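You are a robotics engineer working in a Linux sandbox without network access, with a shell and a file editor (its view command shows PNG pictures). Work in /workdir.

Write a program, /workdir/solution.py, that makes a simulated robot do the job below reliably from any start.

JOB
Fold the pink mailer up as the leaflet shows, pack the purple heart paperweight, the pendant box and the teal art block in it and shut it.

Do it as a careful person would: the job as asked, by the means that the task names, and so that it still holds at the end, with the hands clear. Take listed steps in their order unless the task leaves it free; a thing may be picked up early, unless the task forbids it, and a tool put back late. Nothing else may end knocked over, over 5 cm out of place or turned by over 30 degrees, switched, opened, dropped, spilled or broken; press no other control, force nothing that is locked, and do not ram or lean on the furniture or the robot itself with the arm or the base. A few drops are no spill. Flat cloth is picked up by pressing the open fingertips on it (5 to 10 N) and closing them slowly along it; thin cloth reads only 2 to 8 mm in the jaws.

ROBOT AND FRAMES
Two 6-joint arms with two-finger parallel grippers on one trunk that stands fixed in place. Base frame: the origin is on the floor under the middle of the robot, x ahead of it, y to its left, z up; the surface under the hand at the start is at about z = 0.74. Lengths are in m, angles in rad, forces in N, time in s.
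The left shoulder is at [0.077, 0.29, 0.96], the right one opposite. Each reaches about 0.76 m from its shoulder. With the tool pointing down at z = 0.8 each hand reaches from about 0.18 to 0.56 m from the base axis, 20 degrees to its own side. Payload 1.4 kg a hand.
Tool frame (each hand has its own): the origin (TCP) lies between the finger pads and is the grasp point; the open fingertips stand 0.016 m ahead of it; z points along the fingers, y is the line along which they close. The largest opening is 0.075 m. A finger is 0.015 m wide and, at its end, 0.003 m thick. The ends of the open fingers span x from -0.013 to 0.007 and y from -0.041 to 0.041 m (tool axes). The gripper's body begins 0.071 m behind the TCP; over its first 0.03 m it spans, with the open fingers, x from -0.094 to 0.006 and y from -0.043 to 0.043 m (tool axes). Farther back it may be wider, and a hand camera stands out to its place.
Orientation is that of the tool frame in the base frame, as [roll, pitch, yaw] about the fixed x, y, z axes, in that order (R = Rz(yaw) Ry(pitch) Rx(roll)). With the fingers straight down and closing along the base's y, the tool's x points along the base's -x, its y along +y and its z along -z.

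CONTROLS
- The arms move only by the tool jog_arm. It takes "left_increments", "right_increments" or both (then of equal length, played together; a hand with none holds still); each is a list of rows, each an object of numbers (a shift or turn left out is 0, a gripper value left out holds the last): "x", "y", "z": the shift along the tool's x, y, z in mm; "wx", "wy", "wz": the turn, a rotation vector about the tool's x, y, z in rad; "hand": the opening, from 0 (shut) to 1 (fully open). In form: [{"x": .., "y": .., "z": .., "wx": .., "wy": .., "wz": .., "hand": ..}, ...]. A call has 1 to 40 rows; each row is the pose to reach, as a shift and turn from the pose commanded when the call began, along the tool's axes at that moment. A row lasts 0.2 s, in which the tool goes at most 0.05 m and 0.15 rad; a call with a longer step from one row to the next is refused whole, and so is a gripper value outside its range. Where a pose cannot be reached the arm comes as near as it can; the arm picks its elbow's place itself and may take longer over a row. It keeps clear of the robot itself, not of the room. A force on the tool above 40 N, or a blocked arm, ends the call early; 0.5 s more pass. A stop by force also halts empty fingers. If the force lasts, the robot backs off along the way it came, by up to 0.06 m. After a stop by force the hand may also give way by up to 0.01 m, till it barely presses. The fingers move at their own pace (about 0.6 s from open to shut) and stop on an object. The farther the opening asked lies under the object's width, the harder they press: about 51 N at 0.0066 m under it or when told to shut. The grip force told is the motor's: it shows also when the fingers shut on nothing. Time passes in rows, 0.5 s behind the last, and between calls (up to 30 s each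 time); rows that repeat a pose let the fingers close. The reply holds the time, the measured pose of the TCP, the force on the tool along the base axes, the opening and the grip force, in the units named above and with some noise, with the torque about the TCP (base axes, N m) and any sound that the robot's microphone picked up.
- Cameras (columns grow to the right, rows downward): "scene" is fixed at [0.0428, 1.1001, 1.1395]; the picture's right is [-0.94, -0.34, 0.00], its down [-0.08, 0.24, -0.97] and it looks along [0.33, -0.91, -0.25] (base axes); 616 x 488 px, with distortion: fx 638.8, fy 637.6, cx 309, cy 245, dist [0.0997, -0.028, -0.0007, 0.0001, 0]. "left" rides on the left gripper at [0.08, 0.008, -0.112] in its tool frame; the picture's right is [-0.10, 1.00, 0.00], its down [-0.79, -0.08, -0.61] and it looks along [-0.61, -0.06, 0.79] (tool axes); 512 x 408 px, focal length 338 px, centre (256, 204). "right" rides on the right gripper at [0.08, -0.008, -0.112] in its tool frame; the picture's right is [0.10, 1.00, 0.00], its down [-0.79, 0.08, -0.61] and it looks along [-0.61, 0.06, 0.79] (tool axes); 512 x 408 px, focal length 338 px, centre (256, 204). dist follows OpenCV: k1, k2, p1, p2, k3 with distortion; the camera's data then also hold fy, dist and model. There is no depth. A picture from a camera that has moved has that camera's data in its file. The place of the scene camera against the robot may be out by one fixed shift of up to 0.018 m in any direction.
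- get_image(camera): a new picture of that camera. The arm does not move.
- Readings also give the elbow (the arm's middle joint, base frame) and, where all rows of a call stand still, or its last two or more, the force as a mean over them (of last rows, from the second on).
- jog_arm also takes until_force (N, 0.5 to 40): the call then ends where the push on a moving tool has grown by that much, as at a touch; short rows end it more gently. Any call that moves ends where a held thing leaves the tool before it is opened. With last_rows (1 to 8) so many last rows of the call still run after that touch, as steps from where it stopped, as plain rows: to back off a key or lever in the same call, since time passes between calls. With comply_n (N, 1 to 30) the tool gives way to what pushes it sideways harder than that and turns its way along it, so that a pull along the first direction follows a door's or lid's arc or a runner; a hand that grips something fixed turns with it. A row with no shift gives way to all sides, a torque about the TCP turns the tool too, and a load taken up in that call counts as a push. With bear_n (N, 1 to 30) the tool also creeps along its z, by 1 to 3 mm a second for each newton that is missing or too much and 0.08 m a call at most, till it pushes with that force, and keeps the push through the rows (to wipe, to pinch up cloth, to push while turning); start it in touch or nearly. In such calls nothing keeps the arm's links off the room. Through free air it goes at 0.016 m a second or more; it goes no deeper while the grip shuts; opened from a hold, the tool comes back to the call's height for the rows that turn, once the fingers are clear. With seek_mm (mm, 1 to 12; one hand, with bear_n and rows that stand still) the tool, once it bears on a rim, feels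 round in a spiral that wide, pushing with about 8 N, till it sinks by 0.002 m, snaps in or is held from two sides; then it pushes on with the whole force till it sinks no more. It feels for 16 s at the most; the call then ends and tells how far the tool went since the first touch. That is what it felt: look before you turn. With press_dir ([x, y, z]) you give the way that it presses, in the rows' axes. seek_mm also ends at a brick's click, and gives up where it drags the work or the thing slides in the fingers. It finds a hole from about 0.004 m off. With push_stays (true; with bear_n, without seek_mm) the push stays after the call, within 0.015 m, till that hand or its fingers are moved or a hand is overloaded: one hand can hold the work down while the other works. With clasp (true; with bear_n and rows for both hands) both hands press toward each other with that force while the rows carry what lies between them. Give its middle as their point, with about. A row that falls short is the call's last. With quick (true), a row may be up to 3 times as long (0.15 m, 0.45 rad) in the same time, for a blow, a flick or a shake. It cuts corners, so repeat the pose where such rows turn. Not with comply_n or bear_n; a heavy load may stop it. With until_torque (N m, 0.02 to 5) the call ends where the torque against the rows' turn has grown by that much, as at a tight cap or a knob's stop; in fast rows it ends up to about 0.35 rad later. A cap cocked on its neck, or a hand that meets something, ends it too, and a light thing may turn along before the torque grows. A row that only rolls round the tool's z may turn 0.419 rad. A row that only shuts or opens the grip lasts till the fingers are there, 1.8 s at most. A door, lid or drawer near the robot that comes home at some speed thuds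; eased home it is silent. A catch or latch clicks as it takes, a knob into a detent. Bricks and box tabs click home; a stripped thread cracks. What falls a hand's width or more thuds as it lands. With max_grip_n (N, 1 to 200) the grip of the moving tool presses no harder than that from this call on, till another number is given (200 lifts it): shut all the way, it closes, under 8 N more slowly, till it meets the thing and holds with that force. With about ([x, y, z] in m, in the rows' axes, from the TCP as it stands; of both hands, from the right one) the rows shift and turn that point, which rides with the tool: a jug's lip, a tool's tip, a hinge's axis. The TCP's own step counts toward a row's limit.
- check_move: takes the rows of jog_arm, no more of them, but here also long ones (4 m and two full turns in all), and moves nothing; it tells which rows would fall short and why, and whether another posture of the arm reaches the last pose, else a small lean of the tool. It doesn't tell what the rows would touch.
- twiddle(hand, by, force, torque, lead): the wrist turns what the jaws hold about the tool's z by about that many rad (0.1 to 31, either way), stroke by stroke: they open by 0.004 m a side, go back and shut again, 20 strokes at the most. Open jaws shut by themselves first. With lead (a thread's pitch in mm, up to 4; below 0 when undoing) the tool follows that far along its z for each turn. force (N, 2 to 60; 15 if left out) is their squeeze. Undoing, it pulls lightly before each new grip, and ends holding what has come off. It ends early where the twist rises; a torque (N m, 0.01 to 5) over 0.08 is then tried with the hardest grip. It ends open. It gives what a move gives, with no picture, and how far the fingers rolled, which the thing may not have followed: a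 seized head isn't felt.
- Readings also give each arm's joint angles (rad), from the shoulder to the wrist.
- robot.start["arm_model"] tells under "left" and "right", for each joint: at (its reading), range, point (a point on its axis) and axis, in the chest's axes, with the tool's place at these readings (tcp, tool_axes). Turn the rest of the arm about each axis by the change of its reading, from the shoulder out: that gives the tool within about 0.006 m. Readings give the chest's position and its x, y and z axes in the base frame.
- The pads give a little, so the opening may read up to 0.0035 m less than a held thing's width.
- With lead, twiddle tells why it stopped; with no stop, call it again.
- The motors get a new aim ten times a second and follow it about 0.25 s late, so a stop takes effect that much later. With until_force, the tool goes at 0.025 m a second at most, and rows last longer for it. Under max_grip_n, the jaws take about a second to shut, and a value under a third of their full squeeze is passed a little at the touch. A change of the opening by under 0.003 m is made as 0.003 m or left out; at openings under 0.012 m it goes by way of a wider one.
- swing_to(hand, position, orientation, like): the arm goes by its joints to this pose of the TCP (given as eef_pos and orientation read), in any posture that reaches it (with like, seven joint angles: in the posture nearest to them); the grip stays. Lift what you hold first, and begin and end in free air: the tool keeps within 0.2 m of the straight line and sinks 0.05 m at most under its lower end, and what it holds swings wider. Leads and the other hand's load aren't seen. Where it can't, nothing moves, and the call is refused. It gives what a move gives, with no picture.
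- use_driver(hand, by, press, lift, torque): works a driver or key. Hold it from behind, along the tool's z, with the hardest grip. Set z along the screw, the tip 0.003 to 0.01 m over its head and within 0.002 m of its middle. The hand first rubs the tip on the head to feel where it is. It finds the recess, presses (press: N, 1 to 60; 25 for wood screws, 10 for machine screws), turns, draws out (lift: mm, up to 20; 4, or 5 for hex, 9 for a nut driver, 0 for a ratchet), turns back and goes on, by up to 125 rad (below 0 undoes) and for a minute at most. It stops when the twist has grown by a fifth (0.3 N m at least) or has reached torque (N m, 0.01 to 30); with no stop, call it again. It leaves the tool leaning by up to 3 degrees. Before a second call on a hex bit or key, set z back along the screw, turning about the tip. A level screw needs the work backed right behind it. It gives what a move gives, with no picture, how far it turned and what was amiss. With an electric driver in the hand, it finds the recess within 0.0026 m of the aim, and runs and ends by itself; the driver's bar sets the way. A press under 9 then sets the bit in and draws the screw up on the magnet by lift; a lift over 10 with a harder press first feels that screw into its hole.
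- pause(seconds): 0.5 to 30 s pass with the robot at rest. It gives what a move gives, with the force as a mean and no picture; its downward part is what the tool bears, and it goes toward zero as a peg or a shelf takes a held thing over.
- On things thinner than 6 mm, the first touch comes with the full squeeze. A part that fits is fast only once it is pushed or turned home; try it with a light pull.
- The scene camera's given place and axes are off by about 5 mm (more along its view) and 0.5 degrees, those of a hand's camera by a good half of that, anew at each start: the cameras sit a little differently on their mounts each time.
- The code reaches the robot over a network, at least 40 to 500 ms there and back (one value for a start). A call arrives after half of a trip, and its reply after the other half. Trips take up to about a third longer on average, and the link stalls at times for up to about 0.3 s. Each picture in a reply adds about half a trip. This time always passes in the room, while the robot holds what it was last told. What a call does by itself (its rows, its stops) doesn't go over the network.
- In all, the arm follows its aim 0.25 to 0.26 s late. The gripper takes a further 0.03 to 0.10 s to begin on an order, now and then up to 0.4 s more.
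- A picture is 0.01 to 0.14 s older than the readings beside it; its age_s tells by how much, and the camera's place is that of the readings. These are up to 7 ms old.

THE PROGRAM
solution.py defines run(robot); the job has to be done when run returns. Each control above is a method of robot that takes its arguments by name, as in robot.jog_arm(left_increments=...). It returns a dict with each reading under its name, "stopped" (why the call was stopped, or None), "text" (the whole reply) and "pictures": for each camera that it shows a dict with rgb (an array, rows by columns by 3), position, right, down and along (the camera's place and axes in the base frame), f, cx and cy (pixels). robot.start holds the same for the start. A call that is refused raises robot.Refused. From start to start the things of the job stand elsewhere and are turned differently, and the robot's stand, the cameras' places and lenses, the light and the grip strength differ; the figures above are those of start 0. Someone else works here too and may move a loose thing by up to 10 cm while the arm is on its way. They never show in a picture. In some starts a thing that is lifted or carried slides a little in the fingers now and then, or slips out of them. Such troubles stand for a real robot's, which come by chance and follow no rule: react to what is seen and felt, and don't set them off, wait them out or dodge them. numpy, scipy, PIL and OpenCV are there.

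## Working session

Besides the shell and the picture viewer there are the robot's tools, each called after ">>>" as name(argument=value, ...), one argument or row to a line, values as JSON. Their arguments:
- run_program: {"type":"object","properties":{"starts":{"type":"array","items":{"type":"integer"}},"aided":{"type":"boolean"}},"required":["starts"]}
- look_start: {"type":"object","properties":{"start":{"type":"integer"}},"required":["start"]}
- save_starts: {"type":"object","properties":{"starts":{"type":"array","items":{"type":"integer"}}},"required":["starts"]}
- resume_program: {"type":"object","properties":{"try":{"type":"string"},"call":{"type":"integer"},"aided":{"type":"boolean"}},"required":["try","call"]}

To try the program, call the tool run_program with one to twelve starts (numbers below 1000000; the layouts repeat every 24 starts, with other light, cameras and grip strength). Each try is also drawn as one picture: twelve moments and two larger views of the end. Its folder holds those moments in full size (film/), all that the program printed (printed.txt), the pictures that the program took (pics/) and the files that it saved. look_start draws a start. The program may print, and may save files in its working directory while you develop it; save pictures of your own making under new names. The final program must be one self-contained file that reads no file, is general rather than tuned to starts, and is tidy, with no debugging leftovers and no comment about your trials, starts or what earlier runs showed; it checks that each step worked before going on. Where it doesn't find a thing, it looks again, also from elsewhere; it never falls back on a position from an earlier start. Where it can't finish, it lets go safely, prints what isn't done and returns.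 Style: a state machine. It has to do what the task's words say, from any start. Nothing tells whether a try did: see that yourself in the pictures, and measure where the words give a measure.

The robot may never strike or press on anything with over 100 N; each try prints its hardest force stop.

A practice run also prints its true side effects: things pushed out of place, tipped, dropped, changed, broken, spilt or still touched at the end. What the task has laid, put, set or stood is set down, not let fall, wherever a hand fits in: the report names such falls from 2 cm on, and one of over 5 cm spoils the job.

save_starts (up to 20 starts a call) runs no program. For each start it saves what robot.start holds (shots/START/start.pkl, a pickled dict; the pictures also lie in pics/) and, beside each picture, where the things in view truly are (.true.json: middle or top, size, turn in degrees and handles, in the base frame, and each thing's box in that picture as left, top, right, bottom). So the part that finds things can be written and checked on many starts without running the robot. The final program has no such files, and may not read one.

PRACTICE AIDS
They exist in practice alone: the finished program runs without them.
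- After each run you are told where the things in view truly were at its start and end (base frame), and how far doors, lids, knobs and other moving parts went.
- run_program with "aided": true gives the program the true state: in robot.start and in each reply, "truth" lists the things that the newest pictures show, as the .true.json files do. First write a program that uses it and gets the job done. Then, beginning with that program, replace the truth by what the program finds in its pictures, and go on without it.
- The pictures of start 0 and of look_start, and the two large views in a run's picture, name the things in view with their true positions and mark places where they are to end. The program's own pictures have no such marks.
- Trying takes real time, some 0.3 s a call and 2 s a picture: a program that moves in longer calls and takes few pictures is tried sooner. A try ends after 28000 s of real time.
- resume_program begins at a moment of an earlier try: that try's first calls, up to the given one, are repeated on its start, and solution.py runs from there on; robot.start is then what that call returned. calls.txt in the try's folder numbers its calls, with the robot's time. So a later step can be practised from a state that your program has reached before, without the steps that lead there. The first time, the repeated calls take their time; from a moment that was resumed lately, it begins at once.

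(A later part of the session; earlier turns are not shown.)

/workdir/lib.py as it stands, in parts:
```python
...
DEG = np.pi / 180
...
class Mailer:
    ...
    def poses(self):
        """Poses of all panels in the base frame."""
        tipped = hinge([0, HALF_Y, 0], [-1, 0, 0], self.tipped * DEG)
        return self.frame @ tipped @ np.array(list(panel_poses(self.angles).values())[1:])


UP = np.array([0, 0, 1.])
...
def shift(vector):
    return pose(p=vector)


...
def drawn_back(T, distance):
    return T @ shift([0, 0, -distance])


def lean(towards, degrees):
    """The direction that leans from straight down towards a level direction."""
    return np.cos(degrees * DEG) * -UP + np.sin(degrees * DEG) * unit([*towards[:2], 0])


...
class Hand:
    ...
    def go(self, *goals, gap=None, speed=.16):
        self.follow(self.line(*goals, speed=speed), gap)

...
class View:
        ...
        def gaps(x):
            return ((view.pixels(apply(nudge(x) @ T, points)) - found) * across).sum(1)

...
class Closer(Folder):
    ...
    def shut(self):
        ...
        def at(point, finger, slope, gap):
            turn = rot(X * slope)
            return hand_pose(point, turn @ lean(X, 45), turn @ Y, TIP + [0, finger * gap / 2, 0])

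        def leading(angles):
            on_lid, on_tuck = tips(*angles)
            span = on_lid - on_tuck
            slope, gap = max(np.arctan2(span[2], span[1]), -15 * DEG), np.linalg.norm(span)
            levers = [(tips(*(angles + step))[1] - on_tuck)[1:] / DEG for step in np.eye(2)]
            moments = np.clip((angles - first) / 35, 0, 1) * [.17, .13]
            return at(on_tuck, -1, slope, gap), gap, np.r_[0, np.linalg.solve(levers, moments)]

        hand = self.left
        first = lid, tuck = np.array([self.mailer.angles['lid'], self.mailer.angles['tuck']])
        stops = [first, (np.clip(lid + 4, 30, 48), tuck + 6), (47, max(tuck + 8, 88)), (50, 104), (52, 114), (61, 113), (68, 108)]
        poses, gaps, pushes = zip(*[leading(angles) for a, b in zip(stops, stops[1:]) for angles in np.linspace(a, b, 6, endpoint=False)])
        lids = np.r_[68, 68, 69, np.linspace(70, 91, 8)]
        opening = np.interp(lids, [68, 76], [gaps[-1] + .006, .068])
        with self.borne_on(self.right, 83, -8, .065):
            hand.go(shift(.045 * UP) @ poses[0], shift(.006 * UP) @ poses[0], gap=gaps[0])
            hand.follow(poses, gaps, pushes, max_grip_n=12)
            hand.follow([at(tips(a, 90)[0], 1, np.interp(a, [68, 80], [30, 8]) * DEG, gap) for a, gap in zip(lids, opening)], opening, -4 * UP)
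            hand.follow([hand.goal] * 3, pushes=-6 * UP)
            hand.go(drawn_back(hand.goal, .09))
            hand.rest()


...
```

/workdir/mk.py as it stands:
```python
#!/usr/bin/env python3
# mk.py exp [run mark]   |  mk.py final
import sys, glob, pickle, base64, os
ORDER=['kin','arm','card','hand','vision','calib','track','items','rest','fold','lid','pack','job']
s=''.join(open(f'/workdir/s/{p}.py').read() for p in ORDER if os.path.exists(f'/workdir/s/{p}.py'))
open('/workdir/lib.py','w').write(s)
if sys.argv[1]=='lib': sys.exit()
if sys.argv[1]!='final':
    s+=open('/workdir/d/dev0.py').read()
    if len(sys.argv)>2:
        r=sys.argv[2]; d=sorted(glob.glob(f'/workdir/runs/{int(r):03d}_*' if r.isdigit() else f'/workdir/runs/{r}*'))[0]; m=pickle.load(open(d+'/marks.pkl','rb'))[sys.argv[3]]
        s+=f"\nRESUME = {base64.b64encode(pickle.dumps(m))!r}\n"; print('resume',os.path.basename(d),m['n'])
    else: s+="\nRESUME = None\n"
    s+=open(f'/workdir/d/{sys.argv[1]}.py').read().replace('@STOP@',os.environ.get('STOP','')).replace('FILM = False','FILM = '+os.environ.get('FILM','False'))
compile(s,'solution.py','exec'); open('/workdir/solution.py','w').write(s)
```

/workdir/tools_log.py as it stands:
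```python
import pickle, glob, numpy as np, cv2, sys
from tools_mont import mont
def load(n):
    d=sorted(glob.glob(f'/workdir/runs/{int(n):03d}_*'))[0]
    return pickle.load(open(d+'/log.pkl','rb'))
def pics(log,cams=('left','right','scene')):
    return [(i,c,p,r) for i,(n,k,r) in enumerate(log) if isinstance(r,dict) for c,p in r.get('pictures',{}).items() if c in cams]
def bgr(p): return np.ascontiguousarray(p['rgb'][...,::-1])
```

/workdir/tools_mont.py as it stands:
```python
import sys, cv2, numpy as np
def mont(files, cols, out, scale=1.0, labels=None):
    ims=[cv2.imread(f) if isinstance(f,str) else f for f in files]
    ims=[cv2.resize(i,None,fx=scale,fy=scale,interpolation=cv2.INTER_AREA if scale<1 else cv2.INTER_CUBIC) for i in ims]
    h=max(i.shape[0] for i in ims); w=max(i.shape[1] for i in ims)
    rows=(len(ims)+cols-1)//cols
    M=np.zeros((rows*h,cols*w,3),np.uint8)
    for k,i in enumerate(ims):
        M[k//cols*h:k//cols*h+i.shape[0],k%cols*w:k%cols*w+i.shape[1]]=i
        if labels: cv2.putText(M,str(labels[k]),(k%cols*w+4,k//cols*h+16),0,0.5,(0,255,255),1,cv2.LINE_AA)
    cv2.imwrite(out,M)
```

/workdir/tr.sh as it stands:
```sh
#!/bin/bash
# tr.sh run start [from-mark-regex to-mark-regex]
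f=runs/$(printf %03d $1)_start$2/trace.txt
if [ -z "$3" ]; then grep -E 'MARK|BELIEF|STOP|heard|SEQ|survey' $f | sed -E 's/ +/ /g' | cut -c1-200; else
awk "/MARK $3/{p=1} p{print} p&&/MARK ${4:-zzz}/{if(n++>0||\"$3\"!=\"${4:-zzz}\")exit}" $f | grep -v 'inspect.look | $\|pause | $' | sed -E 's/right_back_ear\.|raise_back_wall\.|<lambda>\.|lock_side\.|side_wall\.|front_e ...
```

```bash
cd /workdir && cat > tmp/e2.py <<'EOF'
from tmp.ed import *
sub('lid','turn @ lean(X, 45), turn @ Y','turn @ lean(X, 54), turn @ Y')
sub('lid','-15 * DEG), np.linalg.norm(span)','-5 * DEG), np.linalg.norm(span)')
sub('lid','hand.go(shift(.045 * UP) @ poses[0], shift(.006 * UP) @ poses[0], gap=gaps[0])','hand.go(shift(.012 * UP) @ drawn_back(poses[0], .1), shift(.012 * UP) @ poses[0], gap=gaps[0])')
EOF
./py tmp/e2.py; FILM=True ./py mk.py j1 073_start1 shut_lid1; ./tr.sh 73 1 | tail -22
```

```text
resume 073_start1 582
MARK pack_pendant1 472
 # BELIEF [420. 12. -95.] front=86 front earR=97 back earR=86 front earL=95 tip=0 [[401, 48, -98, 'P'], [448, -15, -2, 'P'], [421, -361, 170]] cpu 2
MARK pack_teal1 490
 # BELIEF [421. 11. -95.] front=86 front earR=97 back earR=86 front earL=95 tip=0 [[401, 48, -98, 'P'], [448, -15, -2, 'P'], None] cpu 2
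MARK find_things_to_pack3 508
 # BELIEF [422. 12. -95.] front=86 front earR=97 back earR=86 front earL=95 tip=0 [[401, 48, -98, 'P'], [448, -15, -2, 'P'], [398, -8, 85, 'P']] cpu 1
MARK right_wing1 518
 # BELIEF [419. 10. -94.] front=86 front earR=97 back earR=86 wingR=97 front earL=95 wingL=-4 tip=0 [[401, 48, -98, 'P'], [448, -15, -2, 'P'], [398, -8, 85, 'P']] cpu 5
MARK left_wing1 541
 # BELIEF [422. 12. -95.] front=86 front earR=97 back earR=86 wingR=98 front earL=95 wingL=100 tip=0 [[401, 48, -98, 'P'], [448, -15, -2, 'P'], [398, -8, 85, 'P']] cpu 5
MARK tuck_flap1 564
 # BELIEF [423. 14. -95.] front=86 tuck=60 front earR=97 back earR=86 wingR=98 front earL=95 wingL=104 tip=0 [[401, 48, -98, 'P'], [448, -15, -2, 'P'], [398, -8, 85, 'P']] cpu 5
MARK shut_lid1 582
 # BELIEF [423. 13. -95.] front=86 tuck=59 front earR=97 back earR=86 wingR=98 front earL=95 wingL=104 tip=0 [[401, 48, -98, 'P'], [448, -15, -2, 'P'], [398, -8, 85, 'P']] cpu 4
MARK shut_lid2 597
 # BELIEF [424. 16. -95.] front=86 tuck=60 front earR=97 back earR=86 wingR=98 front earL=95 wingL=104 tip=0 [[401, 48, -98, 'P'], [448, -15, -2, 'P'], [398, -8, 85, 'P']] cpu 4
MARK shut_lid3 612
 # BELIEF [424. 17. -95.] front=86 tuck=58 front earR=97 back earR=86 wingR=98 front earL=95 wingL=104 tip=0 [[401, 48, -98, 'P'], [448, -15, -2, 'P'], [398, -8, 85, 'P']] cpu 4
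MARK shut_lid4 627
 # BELIEF [424. 16. -95.] front=86 tuck=59 front earR=97 back earR=86 wingR=98 front earL=95 wingL=104 tip=0 [[401, 48, -98, 'P'], [448, -15, -2, 'P'], [398, -8, 85, 'P']] cpu 4
MARK end 648
SEQ find_mailer find_things_to_pack move_heart find_things_to_pack move_heart move_pendant move_teal slide_blank front left_back_ear back right_back_ear right_front_ear left_front_ear roll_right_side 
```

>>> resume_program(
  try="073_start1",
  call=582,
  aided=true,
)

```text
start 1: the program ran to its end; ended at 1407 s after 182 calls; force stops 0; side effects: none; picture: runs/075_start1/film.png
truly, at the start (base frame, m): pink mailer middle [0.47, -0.022, 0.741], turned -97.0 degrees; purple heart paperweight middle [0.373, 0.234, 0.748], turned 162.0 degrees; pink mailer inside top [0.474, -0.023, 0.743], turned -97.0 degrees; pendant box middle [0.624, 0.162, 0.748], turned 97.0 degrees; teal art block middle [0.36, -0.284, 0.748], turned 119.0 degrees; pink mailer right front ear middle [0.378, -0.119, 0.741], turned to -0.0 degrees (shut 90.0, open 0.0); pink mailer left front ear middle [0.405, 0.094, 0.741], turned to -0.0 degrees (shut 90.0, open 0.0); pink mailer front wall middle [0.39, -0.012, 0.741], turned to 0.0 degrees (shut 90.0, open 0.0); pink mailer right outer wall middle [0.455, -0.139, 0.741], turned to -0.0 degrees (shut 90.0, open 0.0); pink mailer right wall top middle [0.451, -0.171, 0.741], turned to -0.0 degrees (shut 90.0, open 0.0); pink mailer right inner wall middle [0.447, -0.202, 0.741], turned to -0.0 degrees (shut 90.0, open 0.0); pink mailer left outer wall middle [0.484, 0.094, 0.741], turned to -0.0 degrees (shut 90.0, open 0.0); pink mailer left wall top middle [0.488, 0.126, 0.741], turned to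 -0.0 degrees (shut 90.0, open 0.0); pink mailer left inner wall middle [0.492, 0.158, 0.741], turned to -0.0 degrees (shut 90.0, open 0.0); pink mailer right back ear middle [0.535, -0.139, 0.741], turned to 0.0 degrees (shut 90.0, open 0.0); pink mailer back wall middle [0.55, -0.032, 0.741], turned to -0.0 degrees (shut 90.0, open 0.0)
truly, at the end (base frame, m): pink mailer middle [0.427, 0.047, 0.742], turned -88.0 degrees; purple heart paperweight middle [0.403, 0.093, 0.751], turned -138.0 degrees; pink mailer inside top [0.431, 0.047, 0.743], turned -88.0 degrees; pendant box middle [0.454, 0.021, 0.751], turned -179.0 degrees; teal art block middle [0.405, 0.017, 0.751], turned 178.0 degrees; gold paste cup middle [0.41, 0.49, 0.768], turned -40.0 degrees; pink mailer left lid wing middle [0.434, 0.122, 0.834], turned to 97.7 degrees (shut 90.0, open 0.0); pink mailer left wall top middle [0.425, 0.132, 0.799], turned to 94.6 degrees (shut 90.0, open 0.0); small riser cup middle [0.41, 0.575, 0.76], turned -90.0 degrees; small riser cup middle [0.493, 0.49, 0.76], turned -20.0 degrees; pink mailer left outer wall middle [0.425, 0.136, 0.771], turned to 89.6 degrees (shut 90.0, open 0.0); pink mailer left inner wall middle [0.425, 0.129, 0.771], turned to 84.6 degrees (shut 90.0, open 0.0); pink mailer tuck flap middle [0.406, 0.047, 0.885], turned to 66.7 degrees (shut 90.0, open 0.0); silver paste cup middle [0.493, 0.575, 0.768], turned 10.0 degrees; pink mailer lid middle [0.455, 0.048, 0.844], turned to 28.0 degrees (shut 90.0, open 0.0); pink mailer front wall middle [0.376, 0.046, 0.77], turned to 90.9 degrees (shut 90.0, open 0.0)
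truly, parts that move: pink mailer right front ear turns from 90 (shut) to 0 (open) degrees: -0 at the start, -6.5 to 157.9 on the way, 89.4 at the end; pink mailer left front ear turns from 90 (shut) to 0 (open) degrees: -0 at the start, -6.5 to 157.1 on the way, 89.4 at the end; pink mailer front wall turns from 90 (shut) to 0 (open) degrees: 0 at the start, 0 to 137.9 on the way, 90.9 at the end; pink mailer right outer wall turns from 90 (shut) to 0 (open) degrees: -0 at the start, -0.1 to 90.5 on the way, 89.6 at the end; pink mailer right wall top turns from 90 (shut) to 0 (open) degrees: -0 at the start, -0 to 96.1 on the way, 95 at the end; pink mailer right inner wall turns from 90 (shut) to 0 (open) degrees: -0 at the start, -0 to 111.5 on the way, 85.3 at the end; pink mailer left outer wall turns from 90 (shut) to 0 (open) degrees: -0 at the start, -0.1 to 90.5 on the way, 89.6 at the end; pink mailer left wall top turns from 90 (shut) to 0 (open) degrees: -0 at the start, -0 to 95.1 on the way, 94.6 at the end
STOP 599 shut stopped in row 4 (left hand): the held thing left the tool; the commanded pose is now the 
Trying to shut the lid: stopped in row 4 (left hand): the held thing left the tool; the commanded pose is now the measured one
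Stopped: could not slide the mailer back to the work place. Not done: shut the lid
```

```bash
cd /workdir && ./tr.sh 75 1 shut_lid1 zzz | grep -v '| $' | head -64; cat show.py | head -20
```

```text
MARK shut_lid1 582
 583 1192 borne_on purp=(400, 50, 751, -141.0, 0) pend=(444, -15, 751, 174.0, 0) teal=(398, -16, 751, 174.0, 0) | feR=90 F=90 oR=90 tR=83 iR=96 beR=90 feL=89 B=91 oL=90 i
 585 1194 borne_on | wR=107 M=421,10,-95,t0 |r [77 -8 65] d[-6 0 7] g66.4/0 F6
 587 1196 borne_on.bear | tR=94 iR=86 wR=101 M=421,9,-96,t0 |r [ 76 -10 64] d[-7 -2 6] g66.4/0 F19
 589 1198 borne_on.bear | |r [76 -9 65] d[-7 -1 7] g66.4/0 F19
 591 1202 shut | M=421,10,-96,t0 |l [ 0 52 187] d[ 0 -1 2] g50.5/0 F1
 593 1211 shut | tR=96 iR=84 lid=54 wR=130 tuck=117 M=422,9,-96,t0 |l [ 6 -20 99] d[ 6 10 21] g37.1/11 F25
 595 1215 shut | lid=52 tuck=77 |l [ 11 -20 84] d[11 36 31] g71.9/13 F25
 597 1216 shut | |l [ 11 -19 83] d[11 36 30] g71.9/14 F24
 599 1219 shut purp=(390, 59, 751, -135.0, 0) pend=(440, -1, 751, -180.0, 0) teal=(395, -7, 751, -180.0, 0) | lid=42 wR=103 tuck=69 M=414,20,-89,t0 STOP stopped in row 4 
 600 1220 shut.renew.swing | wR=99
 601 1221 shut.renew.swing | |l [-65 -49 113] d[0 2 1] g69.6/0 F1
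 603 1222 withdraw.free | |r [ 71 -14 65] d[0 0 0] g66.4/0 F1
 605 1224 withdraw.free | tR=94 lid=41 |r [132 -14 99] d[ 1 -2 -2] g66.4/0 F1
 607 1226 withdraw.free | |l [-65 -48 113] d[0 1 0] g69.6/0 F0
 609 1228 withdraw.free purp=(384, 64, 751, -132.0, 0) pend=(437, 6, 751, -176.0, 0) teal=(393, -3, 751, -177.0, 0) | M=410,25,-86,t0 |l [-124 -56 149] d[-1 1 -3] g69.6/0
 611 1230 withdraw | lid=29 |r [131 -10 217] d[ 0 1 -5] g66.4/0 F1
 614 1233 withdraw | |l [-124 -55 219] d[-1 2 -4] g69.6/0 F2
 617 1238 inspect.rest | |r [187 -67 215] d[ 2 -2 0] g74.5/0 F1
 619 1241 inspect.rest | |l [-144 -95 215] d[-1 -1 0] g74.5/0 F2
 # BELIEF [412. 29. -85.] front=86 lid=29 tuck=59 front earR=97 back earR=86 wingR=98 front earL=95 wingL=104 tip=0 [[401, 48, -98, 'P'], [448, -15, -2, 'P'], [398, -8, 8
MARK slide_mailer_back1 622
 623 1250 carry_home.hold_front_wall.pinch | |l [-85 -57 88] d[-1 0 3] g34.5/0 F2
 625 1252 carry_home.hold_front_wall.pinch purp=(407, 22, 751, -133.0, 0) pend=(460, -38, 751, -177.0, 0) teal=(414, -45, 751, -178.0, 0) | iL=84 tL=95 M=433,-19,-87,t0 |
 627 1255 carry_home.hold_front_wall.pinch.grip purp=(405, 20, 752, -132.0, 2) pend=(458, -40, 754, -177.0, 2) teal=(412, -47, 752, -177.0, 2) | tuck=64 M=430,-21,-86,t2 
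 629 1257 carry_home.hold_front_wall purp=(405, 20, 751, -132.0, 0) pend=(458, -40, 751, -177.0, 0) teal=(413, -47, 751, -177.0, 0) | M=430,-21,-86,t0 |l [-25 -35 60] d[2
 631 1259 carry_home purp=(407, -6, 751, -136.0, 0) pend=(457, -68, 751, 180.0, 0) teal=(411, -73, 751, 179.0, 0) | M=430,-47,-90,t0 |l [ -1 -33 59] d[19 16 19] g1.7/59 F
 633 1260 carry_home.free | M=430,-48,-90,t0 |l [ -2 -34 60] d[-1 -1 1] g1.7/59 F2
 635 1262 carry_home.free.grip purp=(411, -8, 751, -137.0, 0) pend=(459, -72, 751, 178.0, 0) teal=(413, -76, 751, 178.0, 0) | lid=28 tuck=66 M=433,-50,-91,t0 |l [ -2 -35 
 637 1264 carry_home.free | |l [-53 -32 106] d[-2 1 -2] g21.7/0 F1
 639 1265 inspect.rest | |r [166 -70 216] d[1 0 1] g74.5/0 F0
 641 1269 inspect.rest | |l [-165 -69 216] d[0 1 1] g74.8/0 F3
 # BELIEF [434. -46. -90.] lid=26 tuck=63 front earR=97 back earR=86 wingR=98 front earL=95 wingL=104 tip=0 [[401, 48, -98, 'P'], [448, -15, -2, 'P'], [398, -8, 85, 'P']]
MARK slide_mailer_back2 644
 645 1276 carry_home.hold_front_wall.pinch | |r [ 85 -52 86] d[2 0 0] g35.7/0 F2
 647 1279 carry_home.hold_front_wall.pinch purp=(425, 41, 751, -135.0, 0) pend=(476, -21, 751, -180.0, 0) teal=(430, -27, 751, -179.0, 0) | lid=29 wR=98 tuck=68 M=449,0,-
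 649 1281 carry_home.hold_front_wall.pinch.grip | lid=31 tuck=64 M=450,0,-88,t1 |r [ 25 -31 59] d[-20 21 19] g1.7/57 F15
 651 1283 carry_home.hold_front_wall | |r [ 25 -31 59] d[-20 21 19] g1.7/57 F13
 653 1285 carry_home purp=(412, 84, 752, -136.0, 2) pend=(461, 20, 753, 179.0, 2) teal=(416, 15, 752, 179.0, 2) | M=435,42,-90,t2 |r [-19 -50 59] d[-19 23 19] g1.7/56 F12
 655 1287 carry_home.free | lid=29 M=435,43,-90,t2 |r [-18 -50 59] d[1 0 0] g1.7/57 F4
 657 1289 carry_home.free.grip purp=(412, 85, 751, -136.0, 0) pend=(461, 22, 751, 179.0, 0) teal=(416, 17, 751, 180.0, 0) | M=435,44,-89,t0 |r [-18 -50 59] d[1 0 0] g21.7
 659 1291 carry_home.free teal=(416, 16, 751, -180.0, 0) | M=434,43,-89,t0 |r [ 35 -52 105] d[ 3 1 -2] g21.7/0 F1
 661 1294 inspect.rest | |r [165 -70 214] d[ 0 0 -1] g74.8/0 F2
 663 1296 inspect.rest | |l [-165 -69 217] d[0 1 2] g74.8/0 F0
 # BELIEF [434. 47. -89.] lid=27 tuck=60 front earR=97 back earR=86 wingR=98 front earL=95 wingL=104 tip=0 [[401, 48, -98, 'P'], [448, -15, -2, 'P'], [398, -8, 85, 'P']] 
MARK slide_mailer_back3 666
 667 1301 carry_home.hold_front_wall.pinch | |l [-85 -53 87] d[-1 -1 1] g34.8/0 F2
 669 1303 carry_home.hold_front_wall.pinch purp=(428, 40, 751, -139.0, 0) pend=(475, -28, 751, 177.0, 0) teal=(428, -30, 751, 177.0, 0) | tuck=68 M=449,-5,-92,t0 |l [-29 
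 671 1306 carry_home.hold_front_wall.pinch.grip pend=(473, -31, 751, 178.0, 0) teal=(427, -32, 751, 176.0, 0) | F=91 lid=31 tuck=62 M=447,-6,-92,t0 |l [-25 -35 59] d[20 1
 673 1307 carry_home.hold_front_wall | |l [-25 -35 59] d[20 16 19] g1.7/58 F13
 675 1310 carry_home purp=(406, -8, 751, -139.0, 0) pend=(453, -77, 751, 179.0, 0) teal=(407, -78, 751, 177.0, 0) | M=426,-52,-91,t0 |l [ 22 -58 59] d[22 16 19] g1.7/58 F
 677 1312 carry_home.free pend=(451, -78, 751, 179.0, 0) teal=(405, -79, 751, 177.0, 0) | M=425,-53,-91,t0 |l [ 21 -59 59] d[-1 -1 0] g1.7/58 F3
 679 1314 carry_home.free.grip purp=(406, -10, 751, -140.0, 0) pend=(453, -79, 751, 179.0, 0) teal=(407, -80, 751, 177.0, 0) | lid=29 M=427,-54,-92,t0 |l [ 22 -59 59] d[ 
 680 0 carry_home.free.grip | M=427,-55,-92,t0
 681 1316 carry_home.free | |l [-30 -59 106] d[-1 1 -1] g21.7/0 F2
 683 1317 inspect.rest | |r [165 -70 214] d[ 0 0 -1] g74.8/0 F1
 685 1320 inspect.rest | |l [-164 -70 214] d[ 1 0 -1] g75.1/0 F2
 # BELIEF [428. -50. -92.] lid=28 tuck=59 front earR=97 back earR=86 wingR=98 front earL=95 wingL=104 tip=0 [[401, 48, -98, 'P'], [448, -15, -2, 'P'], [398, -8, 85, 'P']]
MARK slide_mailer_back4 688
 689 1326 carry_home.hold_front_wall.pinch | |r [ 85 -52 86] d[ 2 -1 0] g34.8/0 F2
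 691 1328 carry_home.hold_front_wall.pinch purp=(421, 39, 751, -138.0, 0) pend=(471, -29, 751, -180.0, 0) teal=(425, -32, 751, 179.0, 0) | tuck=66 M=444,-4,-90,t0 |r [ 27
 693 1330 carry_home.hold_front_wall.pinch.grip | tuck=63 M=446,-4,-88,t1 |r [ 25 -30 60] d[-20 21 20] g1.7/59 F15
 695 1332 carry_home.hold_front_wall purp=(423, 39, 751, -137.0, 1) pend=(473, -29, 752, -180.0, 1) | M=446,-4,-89,t1 |r [ 25 -31 60] d[-20 21 20] g1.7/59 F14
 697 1335 carry_home purp=(411, 84, 752, -138.0, 1) pend=(460, 15, 753, 179.0, 1) teal=(412, 13, 752, 177.0, 1) | F=89 tuck=65 M=433,41,-90,t1 |r [-21 -48 60] d[-18 19 20
# show.py run cam[,cam] [first last step] [scale cols]
from tools_log import *
L=load(sys.argv[1]); cams=sys.argv[2].split(','); a=[float(x) for x in sys.argv[3:]]+[0,9999,1,.75,4][len(sys.argv)-3:]
P=[p for p in pics(L,cams) if a[0]<=p[3].get('n',0)<=a[1] and p[0]>0][::int(a[2])]
mont([bgr(p[2]) for p in P],int(a[4]),'tmp/m1.png',a[3],[f"{p[3].get('n')} {L[p[0]][1].get('tag','')}" for p in P]); print(len(P))
```

```bash
cd /workdir && cat > tmp/f1.py <<'EOF'
# f1.py run_dir first last [step crop] : scene film crops
import sys,pickle,numpy as np,cv2,glob
from tools_mont import mont
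d=glob.glob(f'/workdir/runs/{sys.argv[1]}*')[0]; L=pickle.load(open(d+'/log.pkl','rb')); a,b=int(sys.argv[2]),int(sys.argv[3]); step=int(sys.argv[4]) if len(sys.argv)>4 else 1
cams=sys.argv[5].split(',') if len(sys.argv)>5 else ['scene']
P=[(r['n'],c,p) for n,k,r in L[1:] if a<=r['n']<=b for c,p in r.get('pictures',{}).items() if c in cams][::step]
ims=[]
for n,c,p in P:
    im=np.ascontiguousarray(p['rgb'][...,::-1])
    if c=='scene':
        v=np.array([.42,0,.82])-p['position']; u=p['cx']+p['f']*(v@p['right'])/(v@p['along']); w=p['cy']+p['f']*(v@p['down'])/(v@p['along'])
        x0,y0=int(max(u-100,0)),int(max(w-90,0)); im=cv2.resize(im[y0:y0+160,x0:x0+200],(512,408),interpolation=cv2.INTER_CUBIC)
    ims.append(im)
mont(ims,min(3,len(ims)),'tmp/m1.png',1,[str(p[0]) for p in P]); print(len(P))
EOF
./py tmp/f1.py 075 586 602; sed -n 1,12p runs/075_start1/trace.txt | cut -c1-260; ./tr.sh 67 0 | tail -5
```

```text
8
MARK shut_lid1 582
 583  1192 borne_on purp=(400, 50, 751, -141.0, 0) pend=(444, -15, 751, 174.0, 0) teal=(398, -16, 751, 174.0, 0) | feR=90 F=90 oR=90 tR=83 iR=96 beR=90 feL=89 B=91 oL=90 iL=96 tL=83 beL=90 wL=99 lid=-2 wR=98 tuck=65 M=421,9,-96,t0 |r [ 82 -11  79] d[-1 -3  1] 
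 585  1194 borne_on | wR=107 M=421,10,-95,t0 |r [77 -8 65] d[-6  0  7] g66.4/0 F6
 587  1196 borne_on.bear | tR=94 iR=86 wR=101 M=421,9,-96,t0 |r [ 76 -10  64] d[-7 -2  6] g66.4/0 F19
 589  1198 borne_on.bear |  |r [76 -9 65] d[-7 -1  7] g66.4/0 F19
 591  1202 shut |  M=421,10,-96,t0 |l [  0  52 187] d[ 0 -1  2] g50.5/0 F1
 593  1211 shut | tR=96 iR=84 lid=54 wR=130 tuck=117 M=422,9,-96,t0 |l [  6 -20  99] d[ 6 10 21] g37.1/11 F25
 595  1215 shut | lid=52 tuck=77 |l [ 11 -20  84] d[11 36 31] g71.9/13 F25
 597  1216 shut |  |l [ 11 -19  83] d[11 36 30] g71.9/14 F24
 599  1219 shut purp=(390, 59, 751, -135.0, 0) pend=(440, -1, 751, -180.0, 0) teal=(395, -7, 751, -180.0, 0) | lid=42 wR=103 tuck=69 M=414,20,-89,t0 STOP stopped in row 4 (left hand): the held thing left the tool; the commanded pose is now the measured one
 600  1220 shut.renew.swing | wR=99
 601  1221 shut.renew.swing |  |l [-65 -49 113] d[0 2 1] g69.6/0 F1
MARK shut1 392
MARK end 411
```

View /workdir/tmp/m1.png

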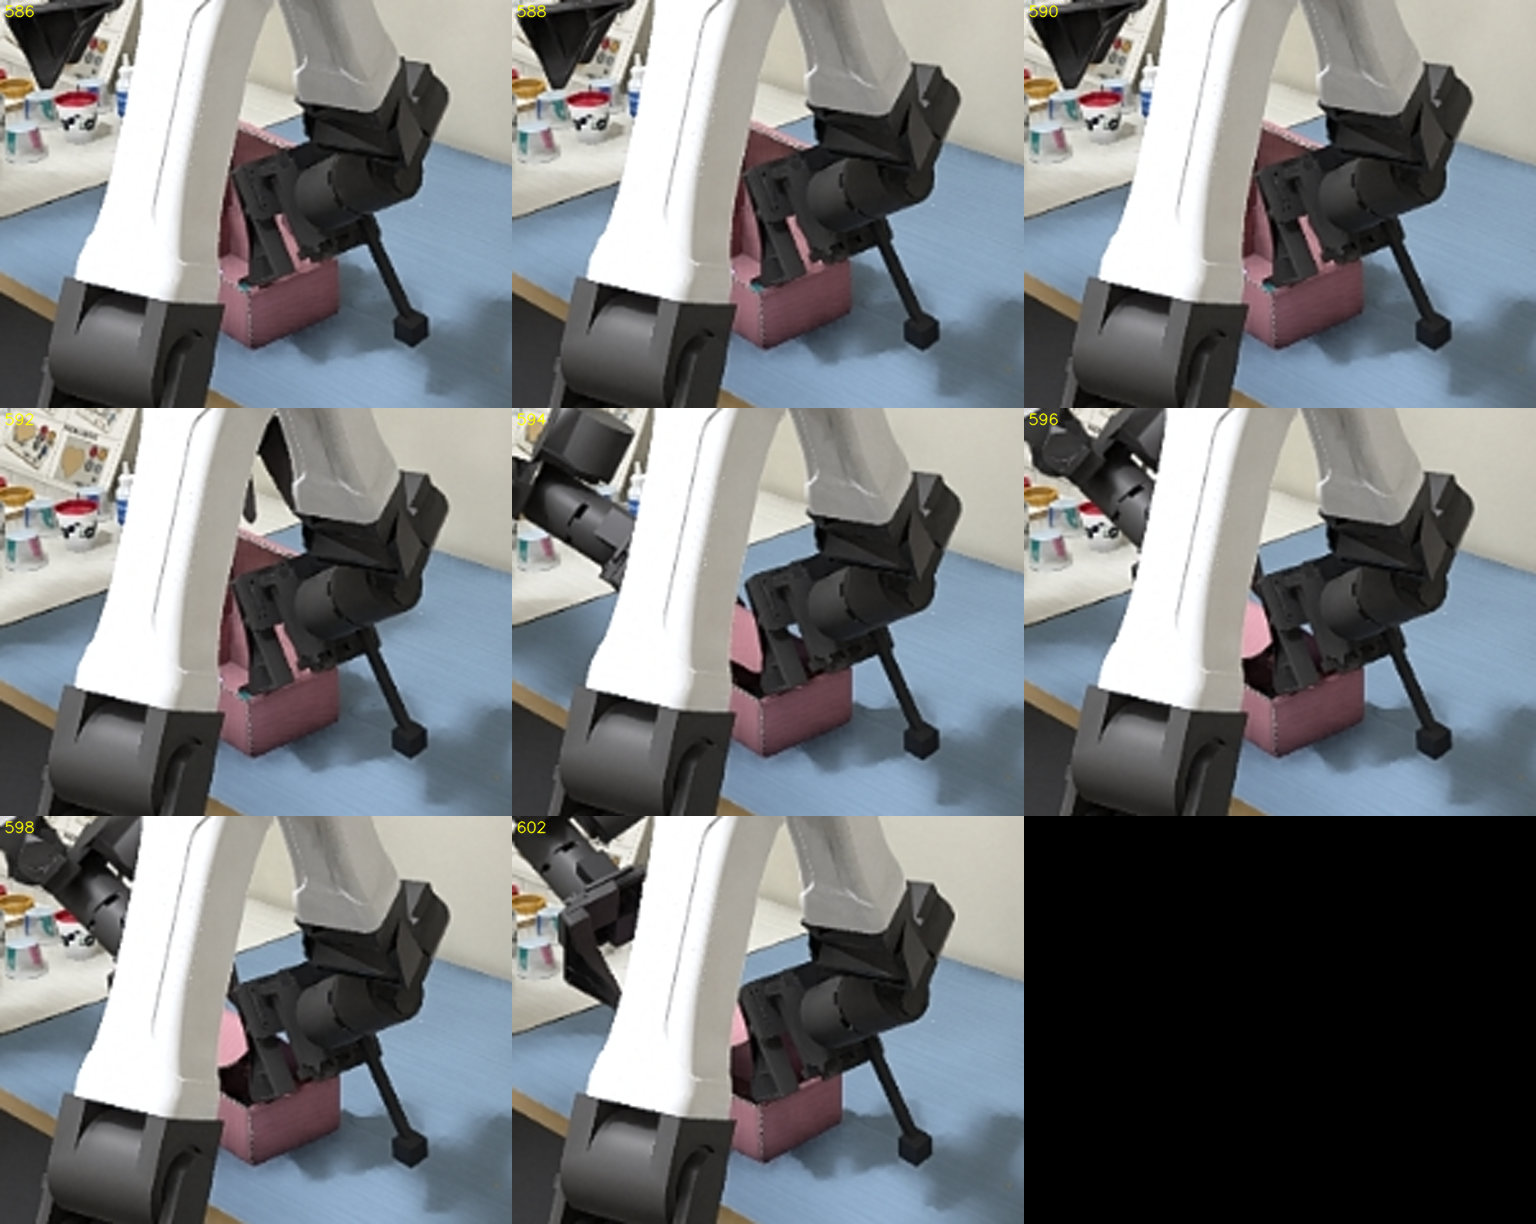

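```bash
cd /workdir && ./tr.sh 67 0 shut1 end | grep -v '| $'; ./tr.sh 73 1 right_wing1 left_wing1 | head -12
```

```text
MARK shut1 392
 393 698 borne_on.go | |r [132 -28 132] d[2 0 1] g64.5/0 F1
 394 700 borne_on.press.go | |r [84 -9 69] d[-1 -1 2] g64.5/0 F1
 395 702 borne_on.press | |r [ 82 -10 66] d[-3 -2 5] g64.3/0 F23
 396 703 borne_on.press | |r [ 82 -10 65] d[-3 -2 4] g64.3/0 F18
 397 706 shut.go | |l [ -1 49 174] d[-1 0 2] g48.9/0 F1
 398 714 shut | lid=69 tuck=106 |l [ -1 -29 80] d[-1 1 2] g34.9/1 F4
 400 718 shut | lid=92 tuck=88 |l [ -4 -54 54] d[-4 2 1] g68.3/0 F12
 402 720 shut | |l [ -4 -53 55] d[-4 3 1] g68.0/0 F20
 404 722 shut.go | |l [-64 -62 117] d[0 3 0] g68.3/0 F2
 405 724 shut.rest.go | M=402,10,-88,t0 |l [-165 -70 216] d[0 0 1] g75.0/0 F1
 406 727 borne_on.go | M=402,11,-88,t0 |r [136 -28 119] d[ 1 0 -2] g64.5/0 F2
 407 730 rest.go | |r [165 -70 216] d[0 0 1] g75.0/0 F1
 408 731 rest.go | |l [-165 -70 216] d[0 0 1] g75.0/0 F1
MARK end 411
MARK right_wing1 518
 519 1026 borne_on | |l [-131 -35 129] d[-1 0 -2] g40.0/0 F2
 520 1028 borne_on.press | |l [-83 -15 72] d[2 0 5] g40.0/0 F1
 521 1029 borne_on.press | |l [-80 -17 66] d[ 5 -2 5] g40.0/0 F19
 522 1031 borne_on.press | |l [-80 -17 66] d[ 5 -2 5] g40.0/0 F19
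 523 1034 wing | |r [166 8 161] d[ 1 -1 1] g37.1/0 F1
 524 1036 wing.pinch | |r [154 48 152] d[ 1 -1 0] g37.1/0 F2
 525 1037 wing.pinch | |r [101 48 120] d[-2 -1 2] g37.1/0 F1
 526 1040 wing.pinch.grip | |r [103 49 118] d[ 0 -1 1] g2.3/31 F1
 527 1046 wing | wR=60 |r [ 90 28 117] d[0 1 0] g2.3/31 F2
 528 1048 wing.let_go.grip | wR=53 |r [ 91 27 117] d[1 0 0] g22.3/0 F1
 529 1049 wing.let_go | |r [106 1 142] d[-1 3 3] g22.3/0 F1
```

```bash
cd /workdir && cat s/track.py s/items.py
```

```text
SLABS = [np.vstack([np.c_[panel[3], np.full(len(panel[3]), z)] for z in (0, THICK)]) for panel in PANELS.values()]


class Sketch:
    """A view, made ready for comparing it with drawings of the mailer."""

    def __init__(self, view, shrink):
        def small(image):
            return cv2.resize(image.astype('f4'), None, fx=1 / shrink, fy=1 / shrink, interpolation=cv2.INTER_AREA)

        self.to_camera = inv(view.camera())
        self.f, self.centre = view.f / shrink, (view.centre + .5) / shrink - .5
        free = view.free()
        self.pink = small(view.pink & free)
        self.evidence = self.pink - small(view.foreign & free)
        self.shade = small(np.log(view.rgb[..., 0] + 5))
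        self.shade -= (self.shade * self.pink).sum() / (self.pink.sum() + 1)
        steps = [np.abs(np.diff(self.shade, axis=axis)) for axis in (0, 1)]
        free = small(free) > .9
        self.edges = [(np.minimum(step / .15, 1) - .35) * seen for step, seen in zip(steps, (free[1:] & free[:-1], free[:, 1:] & free[:, :-1]))]
        rows, columns = self.pink.shape
        self.rays = (np.arange(columns) - self.centre[0]) / self.f, (np.arange(rows)[:, None] - self.centre[1]) / self.f
        self.shrink = shrink

    def draw(self, poses):
        """Which panel shows in each pixel."""
        drawing, nearness = np.zeros(self.pink.shape, 'u1'), np.zeros(self.pink.shape, 'f4')
        for label, (T, slab) in enumerate(zip(self.to_camera @ poses, SLABS), 1):
            points = apply(T, slab)
            near = 1 / np.maximum(points[:, 2], .02)
            pixels = points[:, :2] * near[:, None] * self.f + self.centre
            low, high = np.maximum(pixels.min(0), 0).astype(int), np.minimum(pixels.max(0) + 2, drawing.shape[::-1]).astype(int)
            if (high <= low).any():
                continue
            box = np.s_[low[1]:high[1], low[0]:high[0]]
            aside = pixels - pixels.mean(0)
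            corners = ((pixels - low - .8 * aside / (np.hypot(*aside.T)[:, None] + .1)) * 16).astype('i4')
            normal, distance = T[:3, 2], T[:3, 2] @ points[[0, -1]].mean(0)
            patch = np.zeros(drawing[box].shape, 'u1')
            cv2.fillConvexPoly(patch, cv2.convexHull(corners), label, shift=4)
            plane = (normal[0] * self.rays[0][box[1]] + normal[1] * self.rays[1][box[0]] + normal[2]) / (distance + 1e-9)
            plane = np.clip(plane, near.min(), near.max())
            shown = (patch > 0) & (plane > nearness[box])
            drawing[box][shown], nearness[box][shown] = patch[shown], plane[shown]
        return drawing

    def match(self, poses, labels):
        """How well a drawing covers the pink, explains its shades and follows its edges (in full-size pixels)."""
        drawing = self.draw(poses)
        inside = np.flatnonzero(drawing)
        faces, pink = drawing.ravel()[inside], self.pink.ravel()[inside]
        counts, sums = np.bincount(faces, pink), np.bincount(faces, pink * self.shade.ravel()[inside])
        area = self.evidence.ravel()[inside].sum() + 2 * (sums ** 2 / (counts + 3)).sum()
        drawing = cv2.LUT(drawing, labels)
        edges = self.edges[0][drawing[1:] != drawing[:-1]].sum() + self.edges[1][drawing[:, 1:] != drawing[:, :-1]].sum()
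        return area * self.shrink ** 2 + 3 * edges * self.shrink


def match(sketches, mailer):
    poses, labels = mailer.poses(), np.arange(256, dtype='u1')
    for k, name in enumerate(CREASES, 2):
        if abs(mailer.angles[name]) < 20:
            labels[k] = labels[list(PANELS).index(PANELS[name][0]) + 1]
    return sum(sketch.match(poses, labels) for sketch in sketches)


def spread(*names, over=range(-16, 130, 8)):
    return {name: [{name: angle} for angle in over] for name in names}


SHAPES = {**spread('front', 'back', over=range(0, 110, 6)),
          **spread(*[name + tag for name in ('front ear', 'back ear', 'wing') for tag in 'LR']),
          'tipped': [{'back': angle, 'tipped': tipped} for angle in range(0, 60, 6) for tipped in (0, angle)],
          'lid': [{'lid': lid, 'tuck': tuck} for lid in range(-30, 91, 10) for tuck in range(-15, 106, 15)],
          **{'side' + tag: [{'outer' + tag: outer, 'top' + tag: .45 * curl, 'inner' + tag: .55 * curl}
                            for outer in range(0, 91, 10) for curl in range(0, 181, 20)] for tag in 'LR'}}
SLIDES = [{'x': 1}, {'y': 1}, {'yaw': .5}, {'x': .7, 'y': .7}, {'x': .7, 'y': -.7}, {'y': 1, 'yaw': .5}, {'y': 1, 'yaw': -.5}]
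SWAYS = [{'back': 1, 'tipped': 1}, {'back': 1, 'lid': -1.5}, {'lid': 1, 'tuck': -2.5}] + [
    {a + tag: 2, b + tag: -2} for a, b in (('outer', 'top'), ('top', 'inner')) for tag in 'LR']
JUMPS = [[{'x': x, 'y': y} for x in range(-96, 97, 32) for y in range(-96, 97, 32)], [{'yaw': yaw} for yaw in range(-48, 49, 12)]]


def moved(state, step, size=1.):
    return state | {name: state[name] + size * value for name, value in step.items()}


def climb(score, state, steps, sizes):
    """Better the state along each of the steps in turn, at sizes that grow smaller."""
    best = score(state)
    for size in sizes:
        for step in steps:
            start = best
            for way in (size, -size):
                while (value := score(moved(state, step, way))) > best:
                    best, state = value, moved(state, step, way)
                if best > start:
                    break
    return state


def track(views, mailer, parts, hoped):
    """The mailer as the views show it. Only its place and the named parts may have changed, at best to the hoped angles."""
    coarse, fine = ([Sketch(view, shrink) for view in views] for shrink in (4, 2))
    loose = sorted({name for part in parts for name in SHAPES[part][0]})
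    bends = [{name: 1.5} for name in loose] + [step for step in SWAYS if set(step) <= set(loose)]
    before = dict(zip(('x', 'y', 'yaw'), mailer.place / [.001, .001, DEG]), tipped=mailer.tipped, **mailer.angles)

    def as_mailer(state):
        return Mailer([state['x'] / 1000, state['y'] / 1000, state['yaw'] * DEG], {name: state[name] for name in CREASES}, max(state['tipped'], 0))

    def fit(guess):
        def scorer(sketches):
            return lambda state: match(sketches, as_mailer(state)) - 120 * sum(min(abs(state[name] - guess[name]) / 25, 1) for name in loose)

        score, state = scorer(coarse), guess
        for jumps in JUMPS:
            state = max((moved(state, jump) for jump in jumps), key=score)
        for sizes in ((16, 8, 4, 2), (8, 4, 2)):
            state = climb(score, state, SLIDES, sizes)
            for part in parts:
                state = max([state] + [state | shape for shape in SHAPES[part]], key=score)
        return as_mailer(climb(scorer(fine), state, SLIDES + bends, (4, 2, 1, 1, .5)))

    return max((fit(guess) for guess in [before | hoped] + [before] * bool(hoped)), key=lambda found: match(fine, found))


def rectangle(half_x, half_y, y=0.):
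    return mm(*[(a * half_x, y + b * half_y) for a in (1, -1) for b in (1, -1)])


def half_heart(order):
    """The square of the heart with one of its lobes."""
    turns = np.linspace(-90, 90, 9) * DEG
    return mm((-24, -24), (-24, 8), *(np.c_[np.cos(turns), np.sin(turns)] * 16 + [8, -8]))[:, ::order]


def ring(inner, outer):
    distance = np.hypot(*np.mgrid[-12:13, -12:13]) * CELL
    kernel = ((distance >= inner) & (distance <= outer)).astype('f4')
    return kernel / kernel.sum()


Grasp = namedtuple('Grasp', 'pose width heading tilt')
Slot = namedtuple('Slot', 'x y tilt slide')


class Item:
    """A thing to be packed: a flat prism of convex parts, known by its colour. Its origin is under its middle."""
    HEIGHT = .016

    def __init__(self, name, parts, colour, size, slot, waist=0.):
        self.name, self.colour, self.size, self.slot, self.waist = name, colour, mm(*size), slot, waist
        self.parts = [np.array([(*corner, z) for corner in part for z in (0, self.HEIGHT)]) for part in parts]
        self.frame, self.packed = None, False

    def grasps(self, tilts):
        """The ways to take it across two opposite sides, in its own frame."""
        for heading in (X, Y, -X, -Y):
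            closing = np.cross(UP, heading)
            for tilt in tilts:
                point = np.clip(self.waist * heading.sum() + .002, -.006, .004) * heading + .004 * UP
                yield Grasp(hand_pose(point, lean(heading, tilt), closing), np.abs(closing[:2]) @ self.size, heading, tilt)

    def evidence(self, view):
        """For each pixel: 1 where it has this thing's colour, -1 where it shows table or card."""
        mine = self.colour(view) * 1.
        _, patches, stats, _ = cv2.connectedComponentsWithStats(cv2.morphologyEx(view.pink.astype('u1'), cv2.MORPH_OPEN, np.ones((4, 4))))
        card = (patches > 0) & (stats[patches, cv2.CC_STAT_AREA] > 3000)
        streaks = np.where(cv2.morphologyEx((mine > 0).astype('u1'), cv2.MORPH_CLOSE, np.ones((13, 13))), .8, -.3)
        evidence = np.where((view.blue | card) & (mine < 1), -1, np.where(mine > 0, 1, streaks))
        return cv2.GaussianBlur(evidence.astype('f4'), (0, 0), 1.2) * view.free()

    def cover(self, view, evidence):
        """A function that sums the evidence in the outline of this thing at a pose, and tells the outline's area."""
        to_camera = inv(view.camera())

        def summed(T):
            corners = [view.pixels(apply(to_camera @ T, part)) for part in self.parts]
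            low = np.clip(np.vstack(corners).min(0), 0, np.array(evidence.shape[::-1]) - 1).astype(int)
            high = np.maximum(np.vstack(corners).max(0).astype(int) + 2, low + 1)
            patch = evidence[low[1]:high[1], low[0]:high[0]]
            outline = np.zeros(patch.shape, 'u1')
            for part in corners:
                cv2.fillConvexPoly(outline, cv2.convexHull(((part - low) * 16).astype('i4')), 1, shift=4)
            return patch[outline > 0].sum(), cv2.contourArea(cv2.convexHull(np.vstack(corners).astype('f4')))
        return summed

    def seen_in(self, view, mailer):
        """How clearly the view shows this thing (0 to 1), and its pose there."""
        walls = shows_walls(view, mailer)
        evidence = self.evidence(view)
        mine, ground = (view.from_above(image, self.HEIGHT) for image in (self.colour(view) * (evidence > 0) * ~walls, (evidence < -.6) | walls))
        alone = cv2.filter2D(mine, -1, ring(0, .018)) * cv2.filter2D(ground, -1, ring(.04, .055))
        if alone.max() < .24:
            return 0., None
        spot, cover = GRID.reshape(-1, 3)[alone.argmax()], self.cover(view, evidence * ~walls)
        level = shift(THICK * UP * on_floor(spot, mailer))

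        def placed(state):
            return level @ on_table(state['x'] / 1000, state['y'] / 1000, state['yaw'] * DEG)

        def score(state):
            return cover(placed(state))[0]

        steps = [{'x': 1}, {'y': 1}, {'yaw': 2}, {'x': .7, 'y': .7}, {'x': .7, 'y': -.7}]
        seeds = [climb(score, dict(x=spot[0] * 1000, y=spot[1] * 1000, yaw=yaw), steps[:3], (4, 2)) for yaw in range(0, 360, 30)]
        T = placed(max((climb(score, seed, steps, (2, 1, .5)) for seed in sorted(seeds, key=score)[-4:]), key=score))
        total, area = cover(T)
        return total / (area + 100), T

    def find(self, views, mailer, least):
        """Note where this thing is, if one of the views shows it clearly enough."""
        clearness, T = max((self.seen_in(view, mailer) for view in views), key=lambda seen: seen[0])
        if clearness > least:
            self.frame, self.packed = T, mailer.is_box and on_floor(T[:3, 3], mailer)
        return bool(clearness > least)


def on_floor(point, mailer):
    return bool((np.abs(apply(inv(mailer.frame), point)[:2]) < [HALF_X, HALF_Y]).all())


def shows_walls(view, mailer):
    """The pixels that show a raised panel of the mailer."""
    poses = mailer.poses()
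    raised = [False] + [apply(T, slab.mean(0))[2] > TABLE + .012 for T, slab in zip(poses, SLABS)]
    return np.array(raised)[Sketch(view, 1).draw(poses)]


def purple(view):
    return (view.yellow < -.18) & (view.red > .05) & (view.red + view.yellow < .4)


def red_on_black(view):
    black = (view.bright < .4 * np.percentile(view.bright, 75)) & ~view.blue
    return np.maximum((view.red > .75) & (view.yellow < .2), .3 * black)


def teal(view):
    return (view.red < -.36) & (view.yellow > -.12)


def make_items():
    return [Item('purple heart paperweight', [half_heart(1), half_heart(-1)], purple, (48, 48), Slot(-32, -17.5, 24, 0), -.008),
            Item('pendant box', [rectangle(27.5, 22.5)], red_on_black, (55, 45), Slot(23, 24, 45, 5)),
            Item('teal art block', [rectangle(22.5, 22.5)], teal, (45, 45), Slot(27, -21.5, 24, 6))]
```

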